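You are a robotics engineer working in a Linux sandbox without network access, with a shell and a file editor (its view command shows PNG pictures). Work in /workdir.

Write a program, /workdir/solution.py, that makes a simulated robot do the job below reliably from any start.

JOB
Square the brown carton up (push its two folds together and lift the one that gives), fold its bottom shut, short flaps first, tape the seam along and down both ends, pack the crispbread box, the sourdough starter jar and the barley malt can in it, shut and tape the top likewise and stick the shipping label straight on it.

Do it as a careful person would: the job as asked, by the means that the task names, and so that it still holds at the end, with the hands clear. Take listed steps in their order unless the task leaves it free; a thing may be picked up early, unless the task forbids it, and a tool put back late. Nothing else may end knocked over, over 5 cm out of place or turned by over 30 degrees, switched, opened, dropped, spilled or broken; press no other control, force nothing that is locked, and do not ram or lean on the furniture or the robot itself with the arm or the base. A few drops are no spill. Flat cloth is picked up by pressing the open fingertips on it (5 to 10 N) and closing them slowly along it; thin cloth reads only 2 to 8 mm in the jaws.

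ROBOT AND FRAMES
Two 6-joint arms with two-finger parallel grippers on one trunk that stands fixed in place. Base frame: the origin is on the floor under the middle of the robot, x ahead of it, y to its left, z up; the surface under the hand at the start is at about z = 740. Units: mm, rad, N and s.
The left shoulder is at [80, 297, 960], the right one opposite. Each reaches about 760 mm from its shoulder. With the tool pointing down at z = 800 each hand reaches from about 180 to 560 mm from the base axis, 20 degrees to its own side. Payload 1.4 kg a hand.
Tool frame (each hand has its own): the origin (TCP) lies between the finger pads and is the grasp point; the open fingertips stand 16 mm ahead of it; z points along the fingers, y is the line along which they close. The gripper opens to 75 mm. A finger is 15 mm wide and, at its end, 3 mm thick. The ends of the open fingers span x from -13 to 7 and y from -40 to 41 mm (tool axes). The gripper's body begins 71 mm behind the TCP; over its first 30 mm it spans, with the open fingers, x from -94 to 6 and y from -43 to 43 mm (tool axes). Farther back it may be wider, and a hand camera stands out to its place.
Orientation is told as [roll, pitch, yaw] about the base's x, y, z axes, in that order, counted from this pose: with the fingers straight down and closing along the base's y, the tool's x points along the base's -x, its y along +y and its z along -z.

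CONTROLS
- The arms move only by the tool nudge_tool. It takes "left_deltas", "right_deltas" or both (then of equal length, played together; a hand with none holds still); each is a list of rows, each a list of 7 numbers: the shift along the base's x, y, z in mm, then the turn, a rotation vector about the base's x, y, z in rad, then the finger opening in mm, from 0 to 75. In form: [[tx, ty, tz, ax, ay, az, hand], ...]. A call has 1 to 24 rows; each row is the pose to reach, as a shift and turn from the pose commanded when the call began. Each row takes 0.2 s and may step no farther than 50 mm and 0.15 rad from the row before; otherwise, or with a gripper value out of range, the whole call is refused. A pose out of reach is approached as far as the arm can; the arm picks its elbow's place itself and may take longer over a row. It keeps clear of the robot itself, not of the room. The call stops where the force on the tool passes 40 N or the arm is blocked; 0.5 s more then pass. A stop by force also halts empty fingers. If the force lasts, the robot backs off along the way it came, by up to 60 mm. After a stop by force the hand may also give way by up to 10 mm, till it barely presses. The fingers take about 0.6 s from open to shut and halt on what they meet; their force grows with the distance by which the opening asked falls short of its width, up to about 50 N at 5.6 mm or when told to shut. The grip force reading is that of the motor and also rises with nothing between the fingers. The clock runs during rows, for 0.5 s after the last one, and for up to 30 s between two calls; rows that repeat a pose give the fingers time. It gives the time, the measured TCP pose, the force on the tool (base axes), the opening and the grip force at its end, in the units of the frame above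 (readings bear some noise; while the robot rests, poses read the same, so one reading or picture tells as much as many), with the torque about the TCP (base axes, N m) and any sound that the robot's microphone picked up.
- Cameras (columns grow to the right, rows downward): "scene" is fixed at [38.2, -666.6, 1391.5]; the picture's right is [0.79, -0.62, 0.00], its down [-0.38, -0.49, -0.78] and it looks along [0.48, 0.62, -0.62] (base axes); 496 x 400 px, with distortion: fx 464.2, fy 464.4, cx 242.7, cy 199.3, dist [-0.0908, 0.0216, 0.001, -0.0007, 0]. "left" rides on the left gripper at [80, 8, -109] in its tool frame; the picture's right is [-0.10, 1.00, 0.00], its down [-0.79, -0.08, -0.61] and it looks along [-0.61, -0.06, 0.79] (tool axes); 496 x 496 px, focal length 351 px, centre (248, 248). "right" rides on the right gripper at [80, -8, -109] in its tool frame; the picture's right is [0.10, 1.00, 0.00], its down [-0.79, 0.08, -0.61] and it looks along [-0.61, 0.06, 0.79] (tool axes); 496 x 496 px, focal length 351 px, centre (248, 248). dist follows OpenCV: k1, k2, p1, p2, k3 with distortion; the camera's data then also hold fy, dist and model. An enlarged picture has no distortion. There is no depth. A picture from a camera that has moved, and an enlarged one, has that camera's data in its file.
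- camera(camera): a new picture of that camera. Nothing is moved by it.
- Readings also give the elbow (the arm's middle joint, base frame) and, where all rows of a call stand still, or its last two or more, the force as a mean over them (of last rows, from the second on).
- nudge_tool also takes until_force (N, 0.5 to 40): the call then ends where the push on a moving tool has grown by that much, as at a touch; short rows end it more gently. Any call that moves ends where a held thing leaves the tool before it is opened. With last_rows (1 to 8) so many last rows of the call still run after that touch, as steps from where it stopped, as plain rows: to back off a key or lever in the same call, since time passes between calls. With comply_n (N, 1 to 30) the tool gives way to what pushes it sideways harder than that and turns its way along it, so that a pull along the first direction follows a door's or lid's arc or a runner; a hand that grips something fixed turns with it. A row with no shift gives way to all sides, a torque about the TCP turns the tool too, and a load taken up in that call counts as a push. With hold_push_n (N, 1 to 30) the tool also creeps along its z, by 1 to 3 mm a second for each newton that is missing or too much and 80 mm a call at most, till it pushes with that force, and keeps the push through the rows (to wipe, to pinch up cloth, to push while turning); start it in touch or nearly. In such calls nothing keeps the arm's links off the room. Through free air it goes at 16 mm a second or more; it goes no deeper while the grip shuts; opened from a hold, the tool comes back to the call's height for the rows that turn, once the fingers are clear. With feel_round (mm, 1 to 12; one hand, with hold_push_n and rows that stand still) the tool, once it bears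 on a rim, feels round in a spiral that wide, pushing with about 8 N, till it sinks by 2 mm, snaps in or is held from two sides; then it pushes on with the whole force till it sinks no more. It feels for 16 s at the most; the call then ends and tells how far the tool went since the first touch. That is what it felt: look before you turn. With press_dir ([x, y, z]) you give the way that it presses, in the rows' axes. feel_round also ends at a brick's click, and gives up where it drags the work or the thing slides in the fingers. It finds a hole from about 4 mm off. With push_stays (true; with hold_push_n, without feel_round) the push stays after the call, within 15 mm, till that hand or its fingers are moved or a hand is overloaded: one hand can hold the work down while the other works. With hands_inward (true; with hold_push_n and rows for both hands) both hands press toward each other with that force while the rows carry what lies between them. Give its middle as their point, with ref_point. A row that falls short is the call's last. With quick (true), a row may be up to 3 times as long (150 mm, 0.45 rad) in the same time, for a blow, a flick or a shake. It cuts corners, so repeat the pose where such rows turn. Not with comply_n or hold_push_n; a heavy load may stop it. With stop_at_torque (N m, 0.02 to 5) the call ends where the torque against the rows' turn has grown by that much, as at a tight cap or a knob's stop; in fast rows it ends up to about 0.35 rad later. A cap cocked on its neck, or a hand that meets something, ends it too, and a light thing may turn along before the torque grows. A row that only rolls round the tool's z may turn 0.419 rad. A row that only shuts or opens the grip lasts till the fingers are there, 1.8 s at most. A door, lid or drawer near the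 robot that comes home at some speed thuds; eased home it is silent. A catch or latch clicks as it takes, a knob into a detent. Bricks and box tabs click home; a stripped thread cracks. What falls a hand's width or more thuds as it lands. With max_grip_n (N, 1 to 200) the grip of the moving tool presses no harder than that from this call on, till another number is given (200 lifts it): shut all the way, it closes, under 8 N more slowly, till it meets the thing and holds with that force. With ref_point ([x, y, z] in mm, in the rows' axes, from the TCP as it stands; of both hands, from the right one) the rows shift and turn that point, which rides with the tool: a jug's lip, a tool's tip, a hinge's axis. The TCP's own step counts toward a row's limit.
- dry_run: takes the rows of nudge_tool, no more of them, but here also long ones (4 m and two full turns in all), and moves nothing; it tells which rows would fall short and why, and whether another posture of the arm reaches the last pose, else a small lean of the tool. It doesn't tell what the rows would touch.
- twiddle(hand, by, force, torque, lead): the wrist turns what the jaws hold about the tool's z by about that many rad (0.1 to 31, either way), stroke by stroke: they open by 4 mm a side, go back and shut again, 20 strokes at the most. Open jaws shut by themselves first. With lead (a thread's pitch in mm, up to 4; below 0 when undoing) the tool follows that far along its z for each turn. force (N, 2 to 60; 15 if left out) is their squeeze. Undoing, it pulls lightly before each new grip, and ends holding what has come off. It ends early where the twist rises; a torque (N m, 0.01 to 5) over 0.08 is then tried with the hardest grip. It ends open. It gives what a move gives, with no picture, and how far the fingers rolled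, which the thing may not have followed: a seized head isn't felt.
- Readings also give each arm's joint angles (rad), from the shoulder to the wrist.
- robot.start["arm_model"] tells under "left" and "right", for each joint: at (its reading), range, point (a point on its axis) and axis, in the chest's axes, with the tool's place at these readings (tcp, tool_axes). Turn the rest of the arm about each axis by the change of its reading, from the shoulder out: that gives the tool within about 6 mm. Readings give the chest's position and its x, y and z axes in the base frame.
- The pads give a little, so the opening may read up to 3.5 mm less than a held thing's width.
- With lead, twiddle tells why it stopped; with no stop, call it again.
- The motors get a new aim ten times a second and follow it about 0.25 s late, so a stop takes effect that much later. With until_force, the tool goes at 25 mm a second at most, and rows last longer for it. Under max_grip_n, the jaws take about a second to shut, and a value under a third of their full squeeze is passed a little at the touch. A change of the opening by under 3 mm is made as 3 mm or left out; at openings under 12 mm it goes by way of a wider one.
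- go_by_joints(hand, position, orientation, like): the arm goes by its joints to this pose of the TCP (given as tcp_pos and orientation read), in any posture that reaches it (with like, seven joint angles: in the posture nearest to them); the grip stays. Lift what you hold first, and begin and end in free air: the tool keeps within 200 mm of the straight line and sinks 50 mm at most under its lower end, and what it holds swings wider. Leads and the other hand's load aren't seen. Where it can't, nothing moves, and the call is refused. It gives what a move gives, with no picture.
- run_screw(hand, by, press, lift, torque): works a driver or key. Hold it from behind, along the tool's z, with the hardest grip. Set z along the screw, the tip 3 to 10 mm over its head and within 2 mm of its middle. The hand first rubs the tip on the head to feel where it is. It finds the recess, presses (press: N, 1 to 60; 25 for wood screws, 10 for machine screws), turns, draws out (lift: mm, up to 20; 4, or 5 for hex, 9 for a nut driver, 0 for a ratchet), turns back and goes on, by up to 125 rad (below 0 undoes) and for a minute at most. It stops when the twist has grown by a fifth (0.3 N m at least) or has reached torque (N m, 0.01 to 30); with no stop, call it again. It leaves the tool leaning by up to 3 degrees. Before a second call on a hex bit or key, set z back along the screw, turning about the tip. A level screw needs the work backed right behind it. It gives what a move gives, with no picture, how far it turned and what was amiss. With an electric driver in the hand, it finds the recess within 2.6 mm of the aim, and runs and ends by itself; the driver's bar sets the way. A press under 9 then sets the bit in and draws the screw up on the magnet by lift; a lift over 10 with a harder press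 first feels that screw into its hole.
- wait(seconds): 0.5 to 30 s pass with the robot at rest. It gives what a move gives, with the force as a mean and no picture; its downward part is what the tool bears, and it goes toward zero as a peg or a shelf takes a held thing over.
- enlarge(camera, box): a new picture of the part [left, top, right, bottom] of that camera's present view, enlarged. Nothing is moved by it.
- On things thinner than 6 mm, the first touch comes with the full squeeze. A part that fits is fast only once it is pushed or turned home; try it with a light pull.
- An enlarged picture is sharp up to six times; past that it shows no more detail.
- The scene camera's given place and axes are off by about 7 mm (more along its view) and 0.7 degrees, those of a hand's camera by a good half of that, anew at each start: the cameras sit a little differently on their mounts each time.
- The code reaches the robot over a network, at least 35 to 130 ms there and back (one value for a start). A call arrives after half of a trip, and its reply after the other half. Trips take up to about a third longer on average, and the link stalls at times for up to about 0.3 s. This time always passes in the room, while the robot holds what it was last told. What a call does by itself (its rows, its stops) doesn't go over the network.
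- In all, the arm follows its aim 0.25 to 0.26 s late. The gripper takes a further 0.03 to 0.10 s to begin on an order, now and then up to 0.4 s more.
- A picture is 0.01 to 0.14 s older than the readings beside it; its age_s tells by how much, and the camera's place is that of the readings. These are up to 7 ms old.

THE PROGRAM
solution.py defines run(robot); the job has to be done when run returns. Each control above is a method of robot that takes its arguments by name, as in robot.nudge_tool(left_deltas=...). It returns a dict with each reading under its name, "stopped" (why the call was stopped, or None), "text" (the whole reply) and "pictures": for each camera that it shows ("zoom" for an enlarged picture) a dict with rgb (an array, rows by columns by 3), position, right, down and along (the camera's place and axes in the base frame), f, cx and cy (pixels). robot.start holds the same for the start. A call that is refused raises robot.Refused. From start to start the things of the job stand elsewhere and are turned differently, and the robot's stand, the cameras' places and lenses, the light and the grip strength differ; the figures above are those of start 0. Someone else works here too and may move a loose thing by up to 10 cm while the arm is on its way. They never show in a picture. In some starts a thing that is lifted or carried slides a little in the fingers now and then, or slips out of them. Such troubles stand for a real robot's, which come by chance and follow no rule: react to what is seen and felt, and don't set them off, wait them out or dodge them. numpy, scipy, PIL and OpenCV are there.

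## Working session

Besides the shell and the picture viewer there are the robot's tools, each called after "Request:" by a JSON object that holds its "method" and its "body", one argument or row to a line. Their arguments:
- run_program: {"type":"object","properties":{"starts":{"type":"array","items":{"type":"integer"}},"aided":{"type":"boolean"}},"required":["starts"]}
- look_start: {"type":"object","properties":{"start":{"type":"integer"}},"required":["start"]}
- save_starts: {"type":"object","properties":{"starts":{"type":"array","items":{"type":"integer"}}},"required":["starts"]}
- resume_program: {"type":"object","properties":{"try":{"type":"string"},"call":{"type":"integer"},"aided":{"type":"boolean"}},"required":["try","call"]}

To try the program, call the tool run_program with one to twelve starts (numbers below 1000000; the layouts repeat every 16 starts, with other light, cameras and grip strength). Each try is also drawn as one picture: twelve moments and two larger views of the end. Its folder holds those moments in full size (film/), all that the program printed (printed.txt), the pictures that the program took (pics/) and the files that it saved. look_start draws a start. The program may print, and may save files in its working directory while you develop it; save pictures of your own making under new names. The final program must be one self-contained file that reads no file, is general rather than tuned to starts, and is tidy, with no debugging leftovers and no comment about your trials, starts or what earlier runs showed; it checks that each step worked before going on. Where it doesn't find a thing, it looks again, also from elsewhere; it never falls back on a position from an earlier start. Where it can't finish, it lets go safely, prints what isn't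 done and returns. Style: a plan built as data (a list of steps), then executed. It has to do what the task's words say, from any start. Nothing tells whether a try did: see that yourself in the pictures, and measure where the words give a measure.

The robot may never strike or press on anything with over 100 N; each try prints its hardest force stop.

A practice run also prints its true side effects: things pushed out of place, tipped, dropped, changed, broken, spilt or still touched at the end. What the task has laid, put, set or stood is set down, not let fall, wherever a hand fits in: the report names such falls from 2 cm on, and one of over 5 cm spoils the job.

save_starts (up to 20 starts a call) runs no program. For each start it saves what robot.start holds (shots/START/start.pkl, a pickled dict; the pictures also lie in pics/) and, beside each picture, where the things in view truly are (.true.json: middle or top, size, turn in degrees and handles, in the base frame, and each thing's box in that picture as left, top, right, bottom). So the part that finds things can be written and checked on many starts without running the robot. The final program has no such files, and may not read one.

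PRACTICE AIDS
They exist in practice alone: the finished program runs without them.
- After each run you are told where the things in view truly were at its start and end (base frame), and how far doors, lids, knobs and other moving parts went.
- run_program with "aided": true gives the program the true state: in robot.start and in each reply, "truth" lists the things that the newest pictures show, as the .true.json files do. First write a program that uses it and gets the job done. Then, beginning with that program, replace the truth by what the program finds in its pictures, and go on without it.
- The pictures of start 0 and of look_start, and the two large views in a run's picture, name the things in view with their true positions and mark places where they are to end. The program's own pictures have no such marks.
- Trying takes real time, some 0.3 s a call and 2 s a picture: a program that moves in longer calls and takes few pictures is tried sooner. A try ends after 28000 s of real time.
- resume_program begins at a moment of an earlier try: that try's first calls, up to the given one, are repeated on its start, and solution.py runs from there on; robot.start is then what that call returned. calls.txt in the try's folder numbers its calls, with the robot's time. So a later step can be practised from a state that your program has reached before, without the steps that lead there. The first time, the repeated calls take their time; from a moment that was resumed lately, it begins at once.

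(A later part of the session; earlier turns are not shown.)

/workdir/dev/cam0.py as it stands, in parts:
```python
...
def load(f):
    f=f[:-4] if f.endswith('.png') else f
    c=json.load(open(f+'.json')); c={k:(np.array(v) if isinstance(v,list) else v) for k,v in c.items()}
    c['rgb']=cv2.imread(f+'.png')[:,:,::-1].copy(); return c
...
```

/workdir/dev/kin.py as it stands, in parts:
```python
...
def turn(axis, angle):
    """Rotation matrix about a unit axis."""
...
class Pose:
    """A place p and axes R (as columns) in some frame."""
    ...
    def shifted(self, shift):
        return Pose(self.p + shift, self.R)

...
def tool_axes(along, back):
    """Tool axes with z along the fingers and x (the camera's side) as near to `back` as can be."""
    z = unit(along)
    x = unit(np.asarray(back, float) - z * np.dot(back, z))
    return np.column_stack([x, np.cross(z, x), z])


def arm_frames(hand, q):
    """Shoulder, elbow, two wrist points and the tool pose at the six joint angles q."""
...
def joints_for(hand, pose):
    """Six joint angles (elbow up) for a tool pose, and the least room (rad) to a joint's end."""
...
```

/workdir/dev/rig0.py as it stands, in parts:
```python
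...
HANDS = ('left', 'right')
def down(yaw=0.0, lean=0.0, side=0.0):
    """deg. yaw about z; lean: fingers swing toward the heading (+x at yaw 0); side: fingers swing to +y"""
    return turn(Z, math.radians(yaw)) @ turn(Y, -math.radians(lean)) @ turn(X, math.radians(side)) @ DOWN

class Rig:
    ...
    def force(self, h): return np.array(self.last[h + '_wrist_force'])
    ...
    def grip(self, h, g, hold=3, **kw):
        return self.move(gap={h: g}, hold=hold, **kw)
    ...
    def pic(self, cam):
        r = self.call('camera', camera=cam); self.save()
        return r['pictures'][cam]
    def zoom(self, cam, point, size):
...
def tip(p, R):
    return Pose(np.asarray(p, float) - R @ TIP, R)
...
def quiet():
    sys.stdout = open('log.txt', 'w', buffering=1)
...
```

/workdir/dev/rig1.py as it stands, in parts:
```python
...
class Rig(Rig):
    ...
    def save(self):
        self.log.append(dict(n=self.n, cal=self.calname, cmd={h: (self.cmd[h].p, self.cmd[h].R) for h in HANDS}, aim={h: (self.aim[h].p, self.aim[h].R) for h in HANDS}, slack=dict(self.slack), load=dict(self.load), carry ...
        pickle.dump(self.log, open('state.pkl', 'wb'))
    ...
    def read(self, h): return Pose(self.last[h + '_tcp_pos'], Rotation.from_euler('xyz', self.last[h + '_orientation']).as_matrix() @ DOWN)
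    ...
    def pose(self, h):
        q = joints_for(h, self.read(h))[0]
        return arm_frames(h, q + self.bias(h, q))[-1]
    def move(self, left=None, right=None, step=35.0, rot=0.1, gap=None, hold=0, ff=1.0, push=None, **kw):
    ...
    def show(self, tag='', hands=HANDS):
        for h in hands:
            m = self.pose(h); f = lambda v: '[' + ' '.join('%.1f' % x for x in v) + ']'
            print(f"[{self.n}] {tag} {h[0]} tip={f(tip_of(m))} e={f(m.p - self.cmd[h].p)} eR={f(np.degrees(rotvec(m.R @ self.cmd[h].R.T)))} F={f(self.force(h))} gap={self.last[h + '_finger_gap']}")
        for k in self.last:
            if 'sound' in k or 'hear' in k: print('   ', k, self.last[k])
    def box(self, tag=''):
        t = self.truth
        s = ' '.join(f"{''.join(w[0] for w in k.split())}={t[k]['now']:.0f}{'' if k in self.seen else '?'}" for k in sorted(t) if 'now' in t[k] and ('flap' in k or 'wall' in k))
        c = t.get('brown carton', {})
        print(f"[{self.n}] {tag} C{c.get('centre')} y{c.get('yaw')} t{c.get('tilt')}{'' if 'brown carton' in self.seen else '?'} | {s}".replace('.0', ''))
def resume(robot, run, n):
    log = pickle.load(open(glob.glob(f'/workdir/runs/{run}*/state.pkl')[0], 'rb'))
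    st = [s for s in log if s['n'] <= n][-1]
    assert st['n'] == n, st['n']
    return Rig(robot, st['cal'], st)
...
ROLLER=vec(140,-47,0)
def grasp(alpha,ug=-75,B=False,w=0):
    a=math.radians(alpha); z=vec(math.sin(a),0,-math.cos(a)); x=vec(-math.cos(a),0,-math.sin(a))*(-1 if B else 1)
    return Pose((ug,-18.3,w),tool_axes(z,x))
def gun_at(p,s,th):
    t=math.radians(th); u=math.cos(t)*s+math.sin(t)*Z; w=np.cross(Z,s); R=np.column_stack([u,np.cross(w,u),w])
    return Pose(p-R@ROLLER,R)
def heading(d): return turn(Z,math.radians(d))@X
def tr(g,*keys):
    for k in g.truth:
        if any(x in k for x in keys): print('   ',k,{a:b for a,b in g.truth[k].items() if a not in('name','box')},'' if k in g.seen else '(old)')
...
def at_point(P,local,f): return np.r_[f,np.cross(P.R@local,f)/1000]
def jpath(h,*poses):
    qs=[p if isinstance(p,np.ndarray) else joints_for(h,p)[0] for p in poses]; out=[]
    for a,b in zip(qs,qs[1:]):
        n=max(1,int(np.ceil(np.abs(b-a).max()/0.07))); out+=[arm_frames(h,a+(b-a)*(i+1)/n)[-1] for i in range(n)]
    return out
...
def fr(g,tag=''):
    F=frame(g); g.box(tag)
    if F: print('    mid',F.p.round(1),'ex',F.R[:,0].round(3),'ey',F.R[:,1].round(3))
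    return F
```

```bash
cd /workdir; dev/l | grep -v mid;  rm -f tmp/a.png; dev/mont.py last c=3
```

```text
/workdir/runs/031_start4
[86]  l tip=[355.5 31.9 979.0] e=[0.3 3.1 -3.2] eR=[0.5 0.0 0.8] F=[-7.7 4.6 -2.3] gap=0.0
[86]  r tip=[487.2 -51.5 970.8] e=[-0.9 -0.9 -11.2] eR=[-0.5 2.0 -0.2] F=[11.9 -0.3 3.7] gap=0.0
[86]  C[356, 39, 866] y-123 t90 | bbf=7 btf=1? bw=92 fbf=9 ftf=0 lbf=98 ltf=-0 lw=88 rbf=98 rtf=-0 rw=88
[87]  l tip=[369.5 24.8 978.4] e=[2.7 2.8 -1.0] eR=[0.6 -0.7 0.3] F=[-9.2 5.4 0.2] gap=0.0
[87]  r tip=[480.1 -48.5 969.4] e=[3.2 -4.5 -9.8] eR=[-0.5 1.0 -0.8] F=[10.5 -3.1 1.4] gap=0.0
[87]  C[356, 39, 866] y-123 t90 | bbf=14 btf=1? bw=92 fbf=22 ftf=0 lbf=98 ltf=-0 lw=88 rbf=98 rtf=-0 rw=88
[88]  l tip=[383.8 16.0 968.6] e=[4.0 1.8 -4.3] eR=[0.3 -1.4 0.2] F=[-9.0 4.9 0.3] gap=0.0
[88]  r tip=[466.7 -39.6 963.3] e=[2.7 -3.4 -9.2] eR=[-0.5 0.8 -0.7] F=[12.1 -1.7 5.0] gap=0.0
[88]  C[353, 41, 866] y-123 t90 | bbf=28 btf=1? bw=92 fbf=41 ftf=3 lbf=98 ltf=-0 lw=88 rbf=98 rtf=-0 rw=88
[89]  l tip=[392.8 10.3 954.1] e=[2.5 2.3 -8.5] eR=[0.9 -0.6 0.1] F=[-8.7 3.9 2.0] gap=0.0
[89]  r tip=[452.0 -32.5 950.8] e=[-1.1 -2.5 -11.6] eR=[-1.2 1.6 -0.5] F=[11.1 -0.4 6.3] gap=0.0
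[89]  C[352, 42, 866] y-123 t90 | bbf=49 btf=1? bw=93 fbf=57 ftf=4 lbf=98 ltf=-0 lw=87 rbf=98 rtf=-0 rw=87
[90]  l tip=[397.5 6.6 940.1] e=[2.5 1.5 -8.1] eR=[0.9 -0.5 -0.1] F=[-1.8 0.0 7.4] gap=0.0
[90]  r tip=[443.1 -27.2 931.2] e=[-5.0 0.1 -16.5] eR=[-1.4 2.6 -0.4] F=[9.6 1.1 5.7] gap=0.0
[90]  C[352, 42, 866] y-123 t90 | bbf=74 btf=1? bw=93 fbf=70 ftf=4 lbf=98 ltf=-0 lw=87 rbf=98 rtf=-0 rw=87
[91]  l tip=[399.2 4.7 920.9] e=[3.3 0.1 -13.2] eR=[0.9 -0.3 -0.2] F=[-0.2 -1.6 8.2] gap=0.0
[91]  r tip=[441.5 -27.2 917.2] e=[-5.7 -0.5 -16.6] eR=[-1.6 2.4 -0.4] F=[6.4 2.1 6.8] gap=0.0
[91]  C[352, 42, 866] y-123 t90 | bbf=90 btf=1? bw=93 fbf=90 ftf=4 lbf=98 ltf=-0 lw=87 rbf=98 rtf=-0 rw=87
[92]  l tip=[398.2 4.2 919.1] e=[2.3 -0.1 -2.9] eR=[-0.0 0.1 -0.4] F=[1.0 -0.4 17.0] gap=0.0
[92]  r tip=[443.2 -28.2 915.2] e=[-4.1 -1.5 -6.4] eR=[-1.5 1.7 -0.7] F=[1.2 0.0 18.2] gap=0.0
[92]  C[352, 42, 866] y-123 t90 | bbf=90 btf=1? bw=93 fbf=90 ftf=4 lbf=98 ltf=-0 lw=87 rbf=98 rtf=-0 rw=87
[94]  C[351, 42, 866] y-123 t90 | bbf=48 btf=-1 bw=93 fbf=49 ftf=2 lbf=98 ltf=-0 lw=87 rbf=98 rtf=-0 rw=87
23.268558502197266
/workdir/runs/031_start4 2 (992, 394)
```

```bash
cd /workdir
cat > solution.py <<'E'
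import sys; sys.path.insert(0,'/workdir/dev')
from rig1 import *
def run(robot):
    quiet(); g=resume(robot,'031',94); t0=time.time()
    m=vec(413.5,-2.5,919.5); a=heading(57); n=np.cross(Z,a)
    g.move(left=g.cmd['left'].shifted(vec(-10,40,40)),right=g.cmd['right'].shifted(vec(20,-120,10)))
    gun=Pose((589,-336,769),turn(Z,math.radians(10)))
    G=grasp(40,-62,w=-2); P=gun*G
    RL=tool_axes(-a*0.5-Z*0.866,a)
    g.move(right=[P.shifted(Z*120-P.R[:,2]*30),P.shifted(-P.R[:,2]*50)],left=tip(m+a*80+Z*75,RL),gap={'right':60,'left':62})
    g.move(right=P,step=15)
    g.grip('right',0,hold=5); g.carry['right']=(4.4,G.inv()(vec(20,0,0)))
    g.move(right=P.shifted(Z*200),step=20)
    g.move(left=tip(m+a*80+Z*42,RL),step=10); fr(g)
    g.move(left=tip(m+a*80+Z*20,RL),step=6,push={'left':-11*Z},gap={'left':48}); g.show('',['left']); fr(g)
    g.move(left=tip(m+a*80,RL),step=6,push={'left':-16*Z},gap={'left':40}); g.show('',['left']); fr(g)
    def at(d,z,th=-70): return gun_at(m+a*d+Z*z,a,th)*G
    def sh(tag=''):
        r=(g.pose('right')*G.inv())(ROLLER)-m; print(tag,'roller',vec(r@a,r@n,r[2]).round(1),'F',g.force('right'),g.last['right_finger_gap']); g.box(); tr(g,'tape')
    def go(d,z,f,th=-70,step=6): A=at(d,z,th); g.move(right=A,push={'right':at_point(A,G.inv()(ROLLER),f)},step=step); sh()
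    g.move(right=jpath('right',g.cmd['right'],at(-165,-20))); sh(); g.zoom('scene',m-a*80,400)
    go(-140,-50,0*a,step=10); go(-125.5,-50,6*a); g.zoom('scene',m-a*80,400)
    go(-125.5,-25,6*a); go(-125.5,0,6*a); go(-122,8.5,4*a-4*Z); go(-113,12,-6*Z); g.zoom('scene',m-a*80,400); g.pic('left')
    go(-60,12,-6*Z); go(0,12,-6*Z);  g.zoom('scene',m-a*80,400); g.pic('left')
    g.mem.update(m=m,a=a); g.save()
    print(time.time()-t0)
E
dev/mock
```

```text
mock ok, sim s 40
  !! out of reach left -0.444 q [ 0.42  1.01  0.24  1.99  1.05 -1.76]
  !! out of reach left -0.374 q [ 0.42  1.06  0.24  1.93  1.05 -1.76]
  !! out of reach left -0.32 q [ 0.42  0.94  0.56  1.73  1.05 -1.76]
  !! out of reach left -0.159 q [ 0.42  0.9   0.73  1.61  1.05 -1.76]
```

```bash
cd /workdir; cat > tmp/r1.py <<'E'
import sys; sys.path.insert(0,'/workdir/dev')
from rig1 import *
m=vec(413.5,-2.5,919.5); a=heading(57)
for sg in (1,-1):
  for L in (0,15,30,45,55,65):
    t=math.radians(L); R=tool_axes(-a*math.sin(t)-Z*math.cos(t),sg*a)
    print(sg,L,[ '%5.2f'%joints_for('left',tip(m+a*d+Z*z,R))[1] for d in (40,80) for z in (0,45,65)])
E
python3 tmp/r1.py
```

```text
1 0 [' 0.05', '-0.30', '-0.23', ' 0.07', '-0.21', '-0.21']
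1 15 [' 0.06', '-0.24', '-0.22', ' 0.02', '-0.15', '-0.23']
1 30 [' 0.02', '-0.27', '-0.22', '-0.07', '-0.19', '-0.27']
1 45 ['-0.08', '-0.15', '-0.23', '-0.27', '-0.25', '-0.32']
1 55 ['-0.22', '-0.19', '-0.25', '-0.18', '-0.30', '-0.37']
1 65 ['-0.48', '-0.24', '-0.30', '-0.27', '-0.37', '-0.43']
-1 0 [' 0.07', '-0.21', '-0.21', ' 0.05', '-0.29', '-0.23']
-1 15 [' 0.07', '-0.18', '-0.18', ' 0.00', '-0.17', '-0.24']
-1 30 [' 0.03', '-0.20', '-0.17', '-0.10', '-0.20', '-0.27']
-1 45 ['-0.07', '-0.30', '-0.18', '-0.33', '-0.25', '-0.30']
-1 55 ['-0.20', '-0.46', '-0.19', '-0.21', '-0.29', '-0.33']
-1 65 ['-0.45', '-0.20', '-0.23', '-0.29', '-0.35', '-0.38']
```

```bash
cd /workdir; python3 - <<'E'
s=open('/workdir/solution.py').read()
s=s.replace("RL=tool_axes(-a*0.5-Z*0.866,a)","RL=lambda k: tool_axes(-a*0.25-Z*0.97-n*k,a)")
s=s.replace("tip(m+a*80+Z*75,RL)","tip(m+a*80+Z*70,RL(.4))").replace("Z*42,RL)","Z*42,RL(.25))").replace("Z*20,RL)","Z*20,RL(.15))").replace("m+a*80,RL)","m+a*80,RL(0.03))")
s=s.replace("go(0,12,-6*Z)","go(-20,12,-6*Z)")
open('/workdir/solution.py','w').write(s)
E
dev/mock
```

```text
mock ok, sim s 39
```

Request:
{"method": "resume_program", "body": {
  "try": "031_start4",
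  "call": 94,
  "aided": true
}}

```text
start 4: the program ran to its end; ended at 236 s after 25 calls; force stops 0; side effects: pk carton front bottom is still touched; pk gun is still touched; picture: runs/032_start4/film.png
truly, at the start (base frame, mm): crispbread box middle [374.0, 374.0, 773.0], turned -178.0 degrees; brown carton inside top [400.0, 75.0, 818.0], turned -90.0 degrees; sourdough starter jar middle [333.0, -216.0, 776.0], turned -179.0 degrees; barley malt can middle [304.0, -420.0, 775.0], turned 76.0 degrees; shipping label middle [520.0, 345.0, 815.0], turned -90.0 degrees; brown carton back bottom flap middle [356.0, -75.0, 751.0], turned to 0.0 degrees (shut 90.0, open 0.0); brown carton front bottom flap middle [356.0, 75.0, 742.0], turned to 0.0 degrees (shut 90.0, open 0.0); brown carton back wall middle [445.0, -75.0, 751.0], turned to 178.0 degrees (shut 90.0, open 0.0); brown carton left bottom flap middle [360.0, 110.0, 748.0], turned to 0.0 degrees (shut 90.0, open 0.0); brown carton left wall middle [445.0, 110.0, 748.0], turned to 2.0 degrees (shut 90.0, open 0.0); brown carton back top flap middle [534.0, -75.0, 751.0], turned to 0.0 degrees (shut 90.0, open 0.0); brown carton left top flap middle [530.0, 110.0, 748.0], turned to 0.0 degrees (shut 90.0, open 0.0); brown carton front top flap middle [534.0, 75.0, 742.0], turned to 0.0 degrees (shut 90.0, open 0.0); label feeder middle [546.0, 345.0, 777.0], turned -90.0 degrees; bakery door lever middle [139.0, 586.0, 1021.0], turned to -0.0 degrees (shut 0.0, open 40.0)
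truly, at the end (base frame, mm): brown carton middle [361.0, 47.0, 869.0], turned -123.0 degrees; crispbread box middle [374.0, 374.0, 773.0], turned -178.0 degrees; brown carton inside top [426.0, 7.0, 914.0], turned -123.0 degrees; sourdough starter jar middle [333.0, -216.0, 776.0], turned -179.0 degrees; barley malt can middle [304.0, -420.0, 775.0], turned 76.0 degrees; shipping label middle [520.0, 345.0, 815.0], turned -90.0 degrees; brown carton left bottom flap middle [466.0, 69.0, 909.0], turned to 97.7 degrees (shut 90.0, open 0.0); brown carton left wall middle [486.0, 100.0, 866.0], turned to 90.4 degrees (shut 90.0, open 0.0); brown carton front bottom flap middle [393.0, 28.0, 919.0], turned to 90.8 degrees (shut 90.0, open 0.0); red tape gun middle [320.0, -136.0, 1006.0], turned -21.0 degrees; brown carton back bottom flap middle [468.0, -17.0, 945.0], turned to 48.2 degrees (shut 90.0, open 0.0); brown carton back wall middle [491.0, -35.0, 869.0], turned to 89.6 degrees (shut 90.0, open 0.0); brown carton left top flap middle [485.0, 98.0, 781.0], turned to -0.0 degrees (shut 90.0, open 0.0); brown carton right bottom flap middle [386.0, -55.0, 912.0], turned to 98.2 degrees (shut 90.0, open 0.0); brown carton front top flap middle [363.0, 42.0, 780.0], turned to 6.7 degrees (shut 90.0, open 0.0); brown carton back top flap middle [490.0, -37.0, 781.0], turned to -0.1 degrees (shut 90.0, open 0.0)
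truly, parts that move: brown carton back bottom flap turns from 90 (shut) to 0 (open) degrees: 0 at the start, 0 to 90.5 on the way, 48.2 at the end; brown carton front bottom flap turns from 90 (shut) to 0 (open) degrees: 0 at the start, 0 to 90.8 on the way, 90.8 at the end; brown carton back wall turns from 90 (shut) to 0 (open) degrees: 178 at the start, 89.6 to 178 on the way, 89.6 at the end; brown carton left bottom flap turns from 90 (shut) to 0 (open) degrees: 0 at the start, 0 to 97.8 on the way, 97.7 at the end; brown carton left wall turns from 90 (shut) to 0 (open) degrees: 2 at the start, 2 to 90.4 on the way, 90.4 at the end; brown carton back top flap turns from 90 (shut) to 0 (open) degrees: 0 at the start, -0.6 to 0 on the way, -0.1 at the end; brown carton left top flap turns from 90 (shut) to 0 (open) degrees: 0 at the start, 0 to 0 on the way, -0 at the end; brown carton front top flap turns from 90 (shut) to 0 (open) degrees: 0 at the start, 0 to 7 on the way, 6.7 at the end
```

```bash
cd /workdir; dev/l | grep -v " mid ";  rm -f tmp/a.png; dev/mont.py last c=3
```

```text
/workdir/runs/032_start4
[101]  C[351, 42, 866] y-123 t90 | bbf=48 btf=-1? bw=93 fbf=55 ftf=2 lbf=98 ltf=-0 lw=87 rbf=98 rtf=-0? rw=87
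[102]  l tip=[447.3 71.0 929.3] e=[-9.0 6.1 -10.1] eR=[1.4 2.8 -0.8] F=[-6.7 3.1 6.6] gap=47.4
[102]  C[361, 37, 866] y-125 t90 | bbf=80 btf=-1? bw=93 fbf=75 ftf=0 lbf=98 ltf=-0 lw=87 rbf=98 rtf=-0? rw=87
[103]  l tip=[445.0 73.2 915.3] e=[-11.2 8.2 -4.2] eR=[1.7 3.1 -0.4] F=[-5.5 2.3 14.8] gap=41.7
[103]  C[358, 40, 866] y-125 t90 | bbf=48 btf=-1? bw=93 fbf=90 ftf=3 lbf=98 ltf=-0 lw=87 rbf=98 rtf=-0? rw=87
 roller [-162.3   -9.9  -11.9] F [ 0.7  3.2 -2.3] 21.9
[105]  C[348, 49, 866] y-130 t90 | bbf=51 btf=-1? bw=92 fbf=91 ftf=7 lbf=98 ltf=-0 lw=88 rbf=98 rtf=-0? rw=88
    red tape gun {'centre': [277.0, -220.0, 1021.0], 'size': [307.0, 125.0, 58.0], 'yaw': 37.0, 'tilt': 97, 'foot_top_z': [853.0, 1189.0], 'handles': [[258.0, -228.0, 1114.0]]} 
 roller [-138.9    0.1  -49.9] F [-1.6  0.1 -1.6] 21.9
[107]  C[348, 49, 866] y-130 t90 | bbf=51 btf=-0 bw=92 fbf=91 ftf=6 lbf=98 ltf=-0 lw=88 rbf=98 rtf=-0? rw=88?
    red tape gun {'centre': [287.0, -195.0, 984.0], 'size': [307.0, 125.0, 58.0], 'yaw': 43.0, 'tilt': 95, 'foot_top_z': [817.0, 1152.0], 'handles': [[272.0, -204.0, 1078.0]]} 
 roller [-113.7    6.5  -49.5] F [-5.1 -8.3 -5.3] 21.9
[108]  C[358, 49, 869] y-124 t90 | bbf=48 btf=-0 bw=90 fbf=91 ftf=7 lbf=98 ltf=-0 lw=90 rbf=98 rtf=-0? rw=88?
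    red tape gun {'centre': [298.0, -178.0, 983.0], 'size': [307.0, 125.0, 58.0], 'yaw': 45.0, 'tilt': 94, 'foot_top_z': [816.0, 1150.0], 'handles': [[283.0, -188.0, 1077.0]]} 
  >> heard: rip
 roller [-104.     6.9  -19.7] F [-1.4 -6.8 -7.2] 21.9
[110]  C[363, 55, 875] y-124 t90 | bbf=48 btf=-0 bw=90 fbf=91 ftf=7 lbf=98 ltf=-0 lw=90 rbf=98 rtf=-0? rw=88?
    red tape gun {'centre': [301.0, -172.0, 1009.0], 'size': [307.0, 125.0, 58.0], 'yaw': 46.0, 'tilt': 94, 'foot_top_z': [842.0, 1177.0], 'handles': [[285.0, -185.0, 1102.0]]} 
 roller [-101.6    6.6    5.8] F [-2.1 -7.9 -7.2] 21.9
[111]  C[364, 55, 875] y-124 t90 | bbf=48 btf=-0 bw=90 fbf=91 ftf=7 lbf=98 ltf=-0 lw=90 rbf=98 rtf=-0? rw=88?
    red tape gun {'centre': [302.0, -171.0, 1034.0], 'size': [307.0, 125.0, 58.0], 'yaw': 47.0, 'tilt': 94, 'foot_top_z': [867.0, 1201.0], 'handles': [[285.0, -184.0, 1127.0]]} 
 roller [-106.4   17.2   -1.7] F [-0.2 -5.1 -7.2] 21.9
[112]  C[362, 53, 873] y-124 t90 | bbf=48 btf=-0 bw=90 fbf=91 ftf=7 lbf=98 ltf=-0 lw=90 rbf=98 rtf=-0? rw=88?
    red tape gun {'centre': [296.0, -166.0, 1028.0], 'size': [307.0, 125.0, 58.0], 'yaw': 52.0, 'tilt': 91, 'foot_top_z': [862.0, 1195.0], 'handles': [[286.0, -178.0, 1122.0]]} 
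 roller [-133.2   22.7  -24. ] F [-1.2 -4.2 -8.7] 21.9
[113]  C[358, 45, 866] y-123 t90 | bbf=48 btf=-0 bw=90 fbf=91 ftf=7 lbf=98 ltf=-0 lw=90 rbf=98 rtf=-0? rw=88?
    red tape gun {'centre': [286.0, -173.0, 1016.0], 'size': [307.0, 125.0, 58.0], 'yaw': 56.0, 'tilt': 90, 'foot_top_z': [852.0, 1179.0], 'handles': [[284.0, -176.0, 1111.0]]} 
 roller [-116.2   22.6  -39.4] F [-3.6 -6.5 -7.6] 21.9
[116]  C[358, 45, 866] y-123 t90 | bbf=48 btf=-0 bw=90 fbf=91 ftf=7 lbf=98 ltf=-0 lw=90 rbf=98 rtf=-0? rw=88?
    red tape gun {'centre': [305.0, -149.0, 1009.0], 'size': [307.0, 125.0, 58.0], 'yaw': 52.0, 'tilt': 91, 'foot_top_z': [849.0, 1168.0], 'handles': [[308.0, -142.0, 1104.0]]} 
 roller [-109.8   20.5  -48.1] F [-5.1 -9.7 -6.8] 21.9
[117]  C[360, 47, 869] y-123 t90 | bbf=48 btf=-0 bw=90 fbf=91 ftf=7 lbf=98 ltf=-0 lw=90 rbf=98 rtf=-0? rw=88?
    red tape gun {'centre': [319.0, -136.0, 1006.0], 'size': [307.0, 125.0, 58.0], 'yaw': -23.0, 'tilt': 91, 'foot_top_z': [852.0, 1160.0], 'handles': [[327.0, -121.0, 1099.0]]} 
93.36083436012268
/workdir/runs/032_start4 6 (1488, 992)
```

View /workdir/tmp/a.png

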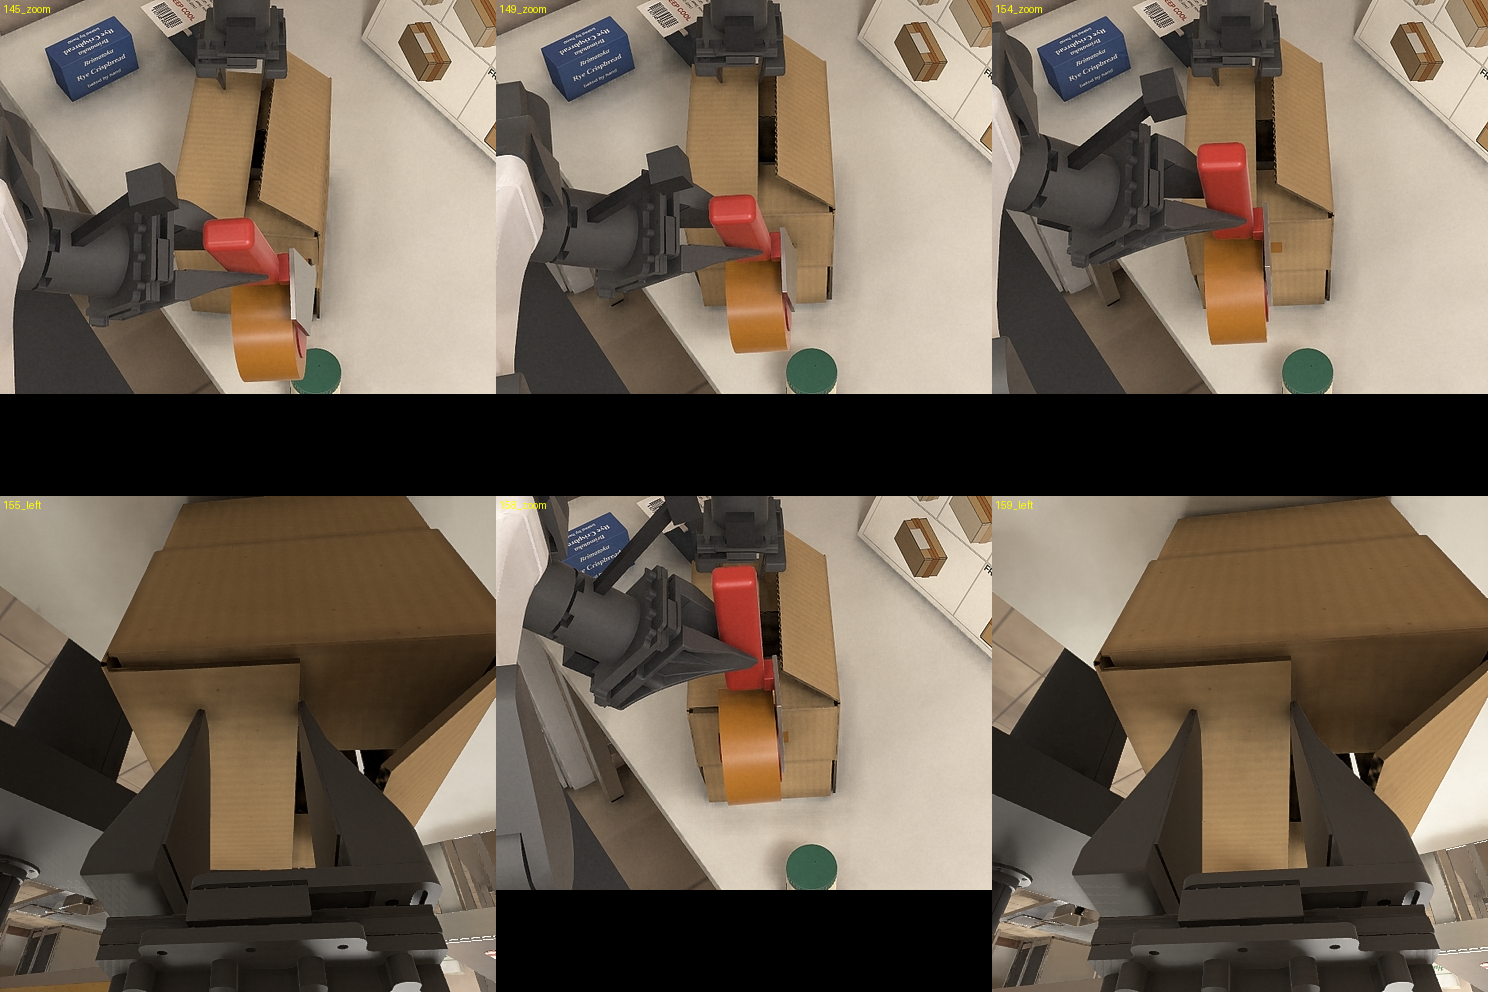

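```bash
cd /workdir
cat > solution.py <<'E'
import sys; sys.path.insert(0,'/workdir/dev')
from rig1 import *
def run(robot):
    quiet(); g=resume(robot,'032',119); t0=time.time()
    m=g.mem['m']; a=g.mem['a']; n=np.cross(Z,a); G=grasp(40,-62,w=-2)
    def at(d,z,th=-70,k=0): return gun_at(m+a*d+Z*z+n*k,a,th)*G
    g.move(right=at(-140,-45),push={'right':np.zeros(6)}); g.move(right=at(-170,-30,k=-100)); g.zoom('scene',m-a*113-Z*30,220); tr(g,'tape')
    g.zoom('scene',m-a*170-Z*0-n*100,220)
    print(g.last['text'])
E
cat runs/032*/calls.txt | tail -5; python3 -c "
import pickle;print([s['n'] for s in pickle.load(open('/workdir/runs/032_start4/state.pkl','rb'))][-3:])"
```

```text
115 231.0 s camera
116 233.4 s nudge_tool
117 235.4 s nudge_tool
118 235.5 s enlarge
119 235.6 s camera
[118, 119, 119]
```

Request:
{"method": "resume_program", "body": {
  "try": "032_start4",
  "call": 119,
  "aided": true
}}

```text
start 4: the program ran to its end; ended at 239 s after 4 calls; force stops 0; side effects: pk carton front bottom is still touched; pk gun is still touched; pk carton back bottom is still touched; picture: runs/033_start4/film.png
truly, at the start (base frame, mm): crispbread box middle [374.0, 374.0, 773.0], turned -178.0 degrees; brown carton inside top [400.0, 75.0, 818.0], turned -90.0 degrees; sourdough starter jar middle [333.0, -216.0, 776.0], turned -179.0 degrees; barley malt can middle [304.0, -420.0, 775.0], turned 76.0 degrees; shipping label middle [520.0, 345.0, 815.0], turned -90.0 degrees; brown carton back bottom flap middle [356.0, -75.0, 751.0], turned to 0.0 degrees (shut 90.0, open 0.0); brown carton front bottom flap middle [356.0, 75.0, 742.0], turned to 0.0 degrees (shut 90.0, open 0.0); brown carton back wall middle [445.0, -75.0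, 751.0], turned to 178.0 degrees (shut 90.0, open 0.0); brown carton left bottom flap middle [360.0, 110.0, 748.0], turned to 0.0 degrees (shut 90.0, open 0.0); brown carton left wall middle [445.0, 110.0, 748.0], turned to 2.0 degrees (shut 90.0, open 0.0); brown carton back top flap middle [534.0, -75.0, 751.0], turned to 0.0 degrees (shut 90.0, open 0.0); brown carton left top flap middle [530.0, 110.0, 748.0], turned to 0.0 degrees (shut 90.0, open 0.0); brown carton front top flap middle [534.0, 75.0, 742.0], turned to 0.0 degrees (shut 90.0, open 0.0); label feeder middle [546.0, 345.0, 777.0], turned -90.0 degrees; bakery door lever middle [139.0, 586.0, 1021.0], turned to -0.0 degrees (shut 0.0, open 40.0)
truly, at the end (base frame, mm): brown carton middle [359.0, 44.0, 866.0], turned -123.0 degrees; crispbread box middle [374.0, 374.0, 773.0], turned -178.0 degrees; brown carton inside top [424.0, 3.0, 911.0], turned -123.0 degrees; sourdough starter jar middle [333.0, -216.0, 776.0], turned -179.0 degrees; barley malt can middle [304.0, -420.0, 775.0], turned 76.0 degrees; shipping label middle [520.0, 345.0, 815.0], turned -90.0 degrees; brown carton left bottom flap middle [464.0, 65.0, 908.0], turned to 97.7 degrees (shut 90.0, open 0.0); brown carton left wall middle [485.0, 97.0, 866.0], turned to 90.4 degrees (shut 90.0, open 0.0); brown carton front bottom flap middle [391.0, 24.0, 916.0], turned to 90.8 degrees (shut 90.0, open 0.0); red tape gun middle [356.0, -277.0, 1006.0], turned 44.0 degrees; brown carton back bottom flap middle [465.0, -22.0, 943.0], turned to 48.1 degrees (shut 90.0, open 0.0); brown carton back wall middle [489.0, -38.0, 867.0], turned to 89.6 degrees (shut 90.0, open 0.0); brown carton left top flap middle [485.0, 97.0,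 781.0], turned to -0.0 degrees (shut 90.0, open 0.0); brown carton right bottom flap middle [384.0, -59.0, 908.0], turned to 98.2 degrees (shut 90.0, open 0.0); brown carton back top flap middle [489.0, -38.0, 778.0], turned to 0.0 degrees (shut 90.0, open 0.0); brown carton right wall middle [364.0, -91.0, 866.0], turned to 90.4 degrees (shut 90.0, open 0.0)
truly, parts that move: brown carton back bottom flap turns from 90 (shut) to 0 (open) degrees: 0 at the start, 0 to 79.5 on the way, 48.1 at the end; brown carton front bottom flap turns from 90 (shut) to 0 (open) degrees: 0 at the start, 0 to 90.8 on the way, 90.8 at the end; brown carton back wall turns from 90 (shut) to 0 (open) degrees: 178 at the start, 89.6 to 178 on the way, 89.6 at the end; brown carton left bottom flap turns from 90 (shut) to 0 (open) degrees: 0 at the start, 0 to 97.8 on the way, 97.7 at the end; brown carton left wall turns from 90 (shut) to 0 (open) degrees: 2 at the start, 2 to 90.4 on the way, 90.4 at the end; brown carton back top flap turns from 90 (shut) to 0 (open) degrees: 0 at the start, -1.1 to 3.4 on the way, 0 at the end; brown carton left top flap turns from 90 (shut) to 0 (open) degrees: 0 at the start, 0 to 0 on the way, -0 at the end; brown carton front top flap turns from 90 (shut) to 0 (open) degrees: 0 at the start, 0 to 7 on the way, 6.7 at the end
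```

```bash
cd /workdir; dev/l | grep -v " mid " | cut -c1-220 | head -20;  rm -f tmp/a.png; dev/mont.py last c=3
```

```text
/workdir/runs/033_start4
  !! out of reach right -0.091 q [ 0.5  -0.61  2.35  0.65  2.18 -2.14]
  >> heard: snap
    red tape gun {'centre': [356.0, -278.0, 1006.0], 'size': [307.0, 125.0, 58.0], 'yaw': 43.0, 'tilt': 94, 'foot_top_z': [839.0, 1173.0], 'handles': [[337.0, -292.0, 1099.0]]} 
clock: 238.6
left_tcp_pos: [453.3, 74.8, 933.5]
left_orientation: [-0.007, -0.192, -2.217]
left_wrist_force: [-4.0, 1.8, 15.1]
left_torque: [0.18, 0.24, 0.05]
left_finger_gap: 40.2
left_gripper_force: 2.6
left_joint angles: [0.546, 0.775, 0.0, 0.915, 1.478, 1.381, -1.674]
left_elbow: [235.0, 193.9, 1149.0]
right_tcp_pos: [350.4, -292.1, 1069.9]
right_orientation: [-0.553, 0.765, 2.042]
right_wrist_force: [0.5, 2.7, -0.3]
right_torque: [-0.08, 0.1, -0.07]
right_finger_gap: 21.9
right_gripper_force: 51.4
right_joint angles: [0.501, -0.576, 0.0, 2.32, 0.705, 2.22, -2.011]
/workdir/runs/033_start4 3 (1488, 496)
```

View /workdir/tmp/a.png

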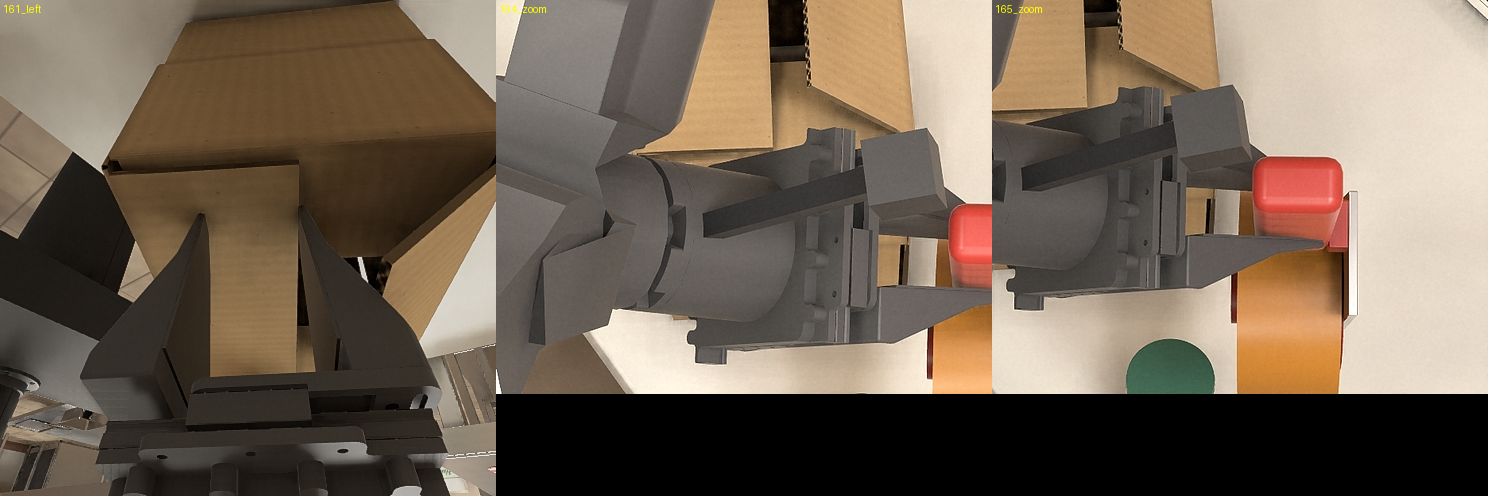

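```bash
cd /workdir
cat > tmp/r1.py <<'E'
import sys; sys.path.insert(0,'/workdir/dev')
from rig1 import *
path=((-165,-50,-65),(-125,-55,-70),(-125,0,-70),(-110,12,-75),(0,12,-95),(110,12,-125),(125,-55,-142),(165,-55,-142),(150,20,-142))
for al in (30,15,0):
  G=grasp(al,-55,B=True,w=-2); print('alpha',al)
  for hd in (105,120,135,150):
    s=heading(hd); out=[]
    for c in ((380,0),(430,0),(480,0),(430,-60),(430,60)):
        r=[min(joints_for('right',gun_at(vec(*c,zt+z)+d*s,s,th)*G)[1] for d,z,th in path) for zt in (920,848)]
        out.append('%5.2f/%5.2f'%tuple(r))
    print('  ',hd,'  '.join(out))
G=grasp(25,-55,B=True,w=-2); s=heading(130)
for d,z,th in path:
    P=gun_at(vec(430,0,920+z)+d*s,s,th)*G; q,r=joints_for('right',P); print(q,round(r,2),P.p.round(),[x.round() for x in arm_frames('right',q)[1:4]])
E
python3 tmp/r1.py
```

```text
alpha 30
   105 -1.65/-1.39  -1.58/-1.33  -1.56/-1.31  -1.02/-0.76  -2.19/-1.94
   120 -0.72/-0.47  -0.62/-0.38  -0.60/-0.37  -0.18/ 0.35  -1.13/-0.89
   135  0.37/ 0.37   0.31/ 0.44  -0.40/-0.18  -0.07/ 0.44  -0.25/ 0.35
   150 -0.34/ 0.12  -0.72/-0.50  -1.15/-0.92  -0.82/-0.58  -0.70/-0.48
alpha 15
   105 -0.65/-0.45  -0.64/-0.45  -0.69/-0.51  -0.18/ 0.29  -1.15/-0.97
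   120  0.33/ 0.33   0.41/ 0.41   0.42/ 0.50   0.43/ 0.43  -0.39/-0.21
   135  0.47/ 0.47   0.57/ 0.57   0.59/ 0.63   0.52/ 0.52   0.57/ 0.57
   150  0.47/ 0.47  -0.08/ 0.44  -0.53/-0.36  -0.21/ 0.32  -0.15/ 0.42
alpha 0
   105  0.33/ 0.21   0.16/ 0.28  -0.20/ 0.06   0.46/ 0.29  -0.56/-0.50
   120  0.51/ 0.32   0.61/ 0.39   0.70/ 0.48   0.62/ 0.39   0.50/ 0.40
   135  0.58/ 0.32   0.58/ 0.33   0.60/ 0.35   0.50/ 0.18   0.70/ 0.48
   150  0.47/ 0.11   0.47/ 0.11   0.16/ 0.13   0.35/-0.03   0.54/ 0.26
[-0.06  0.58  1.25  0.37  0.72 -0.02] 0.68 [ 607. -208. 1035.] [array([ 224., -310., 1181.]), array([ 476., -325., 1178.]), array([ 536., -329., 1134.])]
[ 0.05  0.4   1.5   0.23  0.84 -0.01] 0.81 [ 572. -166. 1038.] [array([ 182., -294., 1204.]), array([ 432., -283., 1181.]), array([ 495., -280., 1142.])]
[ 0.05  0.4   1.28  0.45  0.84 -0.01] 0.81 [ 572. -166. 1093.] [array([ 183., -294., 1203.]), array([ 432., -283., 1236.]), array([ 495., -280., 1197.])]
[ 0.12  0.31  1.32  0.47  0.95 -0.04] 0.91 [ 552. -143. 1113.] [array([ 160., -288., 1211.]), array([ 406., -257., 1257.]), array([ 470., -250., 1219.])]
[ 0.67  0.04  1.59  0.38  1.58 -0.09] 1.16 [ 439.   -8. 1129.] [array([  84., -281., 1224.]), array([ 279., -127., 1270.]), array([ 332.,  -85., 1238.])]
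[ 1.33  0.37  1.33  0.41  2.39 -0.25] 0.72 [ 304.  153. 1108.] [array([  87., -189., 1206.]), array([ 147.,   55., 1236.]), array([ 162.,  117., 1198.])]
[ 1.47  0.64  1.4   0.09  2.63 -0.45] 0.48 [ 264.  201. 1008.] [array([  77., -124., 1172.]), array([ 101.,  120., 1115.]), array([ 107.,  183., 1075.])]
[ 1.53  0.77  1.17  0.25  2.68 -0.39] 0.43 [ 238.  232. 1008.] [array([  68.,  -97., 1150.]), array([  79.,  153., 1118.]), array([  81.,  213., 1075.])]
[ 1.51  0.71  0.98  0.48  2.66 -0.41] 0.45 [ 248.  220. 1083.] [array([  72., -109., 1161.]), array([  87.,  141., 1192.]), array([  91.,  202., 1150.])]
```

```bash
cd /workdir; cat > solution.py <<'E'
import sys; sys.path.insert(0,'/workdir/dev')
from rig1 import *
def run(robot):
    quiet(); g=resume(robot,'031',94); t0=time.time()
    def both(p,pitch,out,a,side=35,k=1): 
        yaw=math.degrees(math.atan2(-a[0],a[1]))*k; return {h:tip(p+a*SIDE[h]*(113.5+out),down(yaw,pitch,-SIDE[h]*side)) for h in HANDS}
    c=vec(413.5,-2.5,885); a=heading(57); n=np.cross(Z,a)
    A=both(c,12,25,a); g.move(**{h:[g.cmd[h].shifted(SIDE[h]*n*25),tip(c+SIDE[h]*(a*150+n*100)+Z*50,A[h].R),A[h]] for h in HANDS})
    g.move(**both(c,12,0,a),push={'left':-5*a,'right':5*a},step=5,hold=1)
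    for d,z,x,y in ((57,12,413,-2),(80,12,420,-10),(105,12,430,-20),(130,12,440,-30),(130,-3,440,-30)):
        a=heading(d); g.move(**both(vec(x,y,885+z),12,0,a),push={'left':-5*a,'right':5*a},step=8)
    g.move(**both(vec(x,y,885),12,25,a),push={'left':0*Y,'right':0*Y},step=6); F=fr(g)
    gun=Pose((589,-336,769),turn(Z,math.radians(10)))
    G=grasp(30,-62,w=-2); P=gun*G
    g.move(right=[g.cmd['right'].shifted(-a*40),P.shifted(Z*120-P.R[:,2]*30),P.shifted(-P.R[:,2]*50)],gap={'right':60})
    g.move(right=P,step=15); g.grip('right',0,hold=5); g.carry['right']=(4.4,G.inv()(vec(20,0,0)))
    gun2=Pose((540,-370,769),turn(Z,math.radians(85)))
    g.move(right=[P.shifted(Z*40),(gun2*G).shifted(Z*40)],step=20); g.move(right=(gun2*G).shifted(-Z*2),step=8); g.show('',['right'])
    g.carry['right']=(0,np.zeros(3)); g.move(right=gun2*G); g.grip('right',60); g.move(right=(gun2*G).shifted(Z*70),step=20); tr(g,'tape')
    G=grasp(15,-62,B=True,w=-2); P=gun2*G
    g.move(right=jpath('right',g.cmd['right'],P.shifted(Z*70))); tr(g,'tape')
    g.move(right=P,step=12); g.show('',['right']); g.grip('right',0,hold=5); g.carry['right']=(4.4,G.inv()(vec(20,0,0))); g.zoom('scene',P.p,400)
    g.move(right=P.shifted(Z*200),step=20); tr(g,'tape'); print('gun by hand',(g.pose('right')*G.inv()).p); F=fr(g)
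    print(time.time()-t0)
E
dev/mock
```

```text
mock ok, sim s 49
  !! out of reach left -0.025 q [ 0.21  1.14  0.49  1.57  0.93 -0.46]
  !! out of reach right -0.457 q [ 0.2   1.27  0.24  1.78  0.95 -0.61]
  !! out of reach right -0.439 q [ 0.2   1.3   0.24  1.76  0.95 -0.61]
  !! out of reach right -0.543 q [ 0.16  1.3   0.24  1.78  0.95 -0.66]
  !! out of reach right -0.746 q [-0.19  0.58  1.82  0.25  1.39 -0.32]
  !! out of reach right -0.241 q [-0.35  1.4   0.24  1.65  1.07 -1.87]
  !! out of reach right -0.172 q [-0.35  1.38  0.46  1.46  1.07 -1.87]
  !! out of reach right -0.029 q [-0.35  1.38  0.45  1.46  1.07 -1.87]
  !! out of reach right -0.029 q [-0.35  1.38  0.45  1.46  1.07 -1.87]
  !! out of reach right -0.269 q [-0.35  1.35  0.24  1.7   1.07 -1.87]
  !! out of reach right -0.238 q [-0.42  1.38  0.24  1.61  1.32  1.22]
  !! out of reach right -0.177 q [-0.42  1.51  0.24  1.48  1.32  1.22]
  !! out of reach right -0.177 q [-0.42  1.51  0.24  1.48  1.32  1.22]
  !! out of reach right -0.567 q [-0.42  1.15  0.24  1.84  1.32  1.22]
```

```bash
cd /workdir; python3 - <<'E'
s=open('/workdir/solution.py').read()
s=s.replace("k=1)","k=.3)").replace(",12,25,a)",",20,25,a)").replace(",12,0,a)",",20,0,a)").replace("440,-30","425,-30").replace("430,-20","422,-20")
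s=s.replace("(540,-370,769)","(470,-380,769)").replace("g.cmd['right'].shifted(-a*40),P.shifted(Z*120","g.cmd['right'].shifted(-Y*60),P.shifted(Z*120").replace("P.shifted(Z*200)","P.shifted(Z*100)")
open('/workdir/solution.py','w').write(s)
E
dev/mock
```

```text
mock ok, sim s 46
```

```bash
cd /workdir; sed -i 's/(470,-380,769)/(460,-358,769)/; s/grasp(30,-62/grasp(24,-62/' solution.py; dev/mock
```

```text
mock ok, sim s 46
```

Request:
{"method": "resume_program", "body": {
  "try": "031_start4",
  "call": 94,
  "aided": true
}}

```text
start 4: the program ran to its end; ended at 243 s after 22 calls; force stops 0; side effects: pk gun is still touched; picture: runs/034_start4/film.png
truly, at the start (base frame, mm): crispbread box middle [374.0, 374.0, 773.0], turned -178.0 degrees; brown carton inside top [400.0, 75.0, 818.0], turned -90.0 degrees; sourdough starter jar middle [333.0, -216.0, 776.0], turned -179.0 degrees; barley malt can middle [304.0, -420.0, 775.0], turned 76.0 degrees; shipping label middle [520.0, 345.0, 815.0], turned -90.0 degrees; brown carton back bottom flap middle [356.0, -75.0, 751.0], turned to 0.0 degrees (shut 90.0, open 0.0); brown carton front bottom flap middle [356.0, 75.0, 742.0], turned to 0.0 degrees (shut 90.0, open 0.0); brown carton back wall middle [445.0, -75.0, 751.0], turned to 178.0 degrees (shut 90.0, open 0.0); brown carton left bottom flap middle [360.0, 110.0, 748.0], turned to 0.0 degrees (shut 90.0, open 0.0); brown carton left wall middle [445.0, 110.0, 748.0], turned to 2.0 degrees (shut 90.0, open 0.0); brown carton back top flap middle [534.0, -75.0, 751.0], turned to 0.0 degrees (shut 90.0, open 0.0); brown carton left top flap middle [530.0, 110.0, 748.0], turned to 0.0 degrees (shut 90.0, open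 0.0); brown carton front top flap middle [534.0, 75.0, 742.0], turned to 0.0 degrees (shut 90.0, open 0.0); label feeder middle [546.0, 345.0, 777.0], turned -90.0 degrees; bakery door lever middle [139.0, 586.0, 1021.0], turned to -0.0 degrees (shut 0.0, open 40.0)
truly, at the end (base frame, mm): brown carton middle [356.0, -68.0, 866.0], turned -54.0 degrees; crispbread box middle [374.0, 374.0, 773.0], turned -178.0 degrees; brown carton inside top [418.0, -23.0, 911.0], turned -54.0 degrees; sourdough starter jar middle [333.0, -216.0, 776.0], turned -179.0 degrees; barley malt can middle [304.0, -420.0, 775.0], turned 76.0 degrees; shipping label middle [520.0, 345.0, 815.0], turned -90.0 degrees; brown carton left bottom flap middle [375.0, 33.0, 908.0], turned to 97.7 degrees (shut 90.0, open 0.0); red tape gun middle [455.0, -339.0, 850.0], turned 84.0 degrees; brown carton front bottom flap middle [379.0, -51.0, 942.0], turned to 48.9 degrees (shut 90.0, open 0.0); brown carton back bottom flap middle [461.0, 0.0, 942.0], turned to 48.4 degrees (shut 90.0, open 0.0); brown carton back wall middle [484.0, 17.0, 866.0], turned to 92.6 degrees (shut 90.0, open 0.0); brown carton front top flap middle [356.0, -68.0, 778.0], turned to 0.5 degrees (shut 90.0, open 0.0); brown carton right bottom flap middle [465.0, -85.0, 908.0], turned to 98.3 degrees (shut 90.0, open 0.0); brown carton right wall middle [486.0, -116.0, 866.0], turned to 87.4 degrees (shut 90.0, open 0.0); brown carton right top flap middle [486.0, -116.0, 782.0], turned to -0.0 degrees (shut 90.0, open 0.0); label feeder middle [546.0, 345.0, 777.0], turned -90.0 degrees
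truly, parts that move: brown carton back bottom flap turns from 90 (shut) to 0 (open) degrees: 0 at the start, 0 to 48.5 on the way, 48.4 at the end; brown carton front bottom flap turns from 90 (shut) to 0 (open) degrees: 0 at the start, 0 to 49 on the way, 48.9 at the end; brown carton back wall turns from 90 (shut) to 0 (open) degrees: 178 at the start, 87.6 to 178 on the way, 92.6 at the end; brown carton left bottom flap turns from 90 (shut) to 0 (open) degrees: 0 at the start, 0 to 97.8 on the way, 97.7 at the end; brown carton left wall turns from 90 (shut) to 0 (open) degrees: 2 at the start, 2 to 92.4 on the way, 87.4 at the end; brown carton back top flap turns from 90 (shut) to 0 (open) degrees: 0 at the start, -0.7 to 0.2 on the way, 0.2 at the end; brown carton left top flap turns from 90 (shut) to 0 (open) degrees: 0 at the start, 0 to 0 on the way, -0 at the end; brown carton front top flap turns from 90 (shut) to 0 (open) degrees: 0 at the start, 0 to 2 on the way, 0.5 at the end
```

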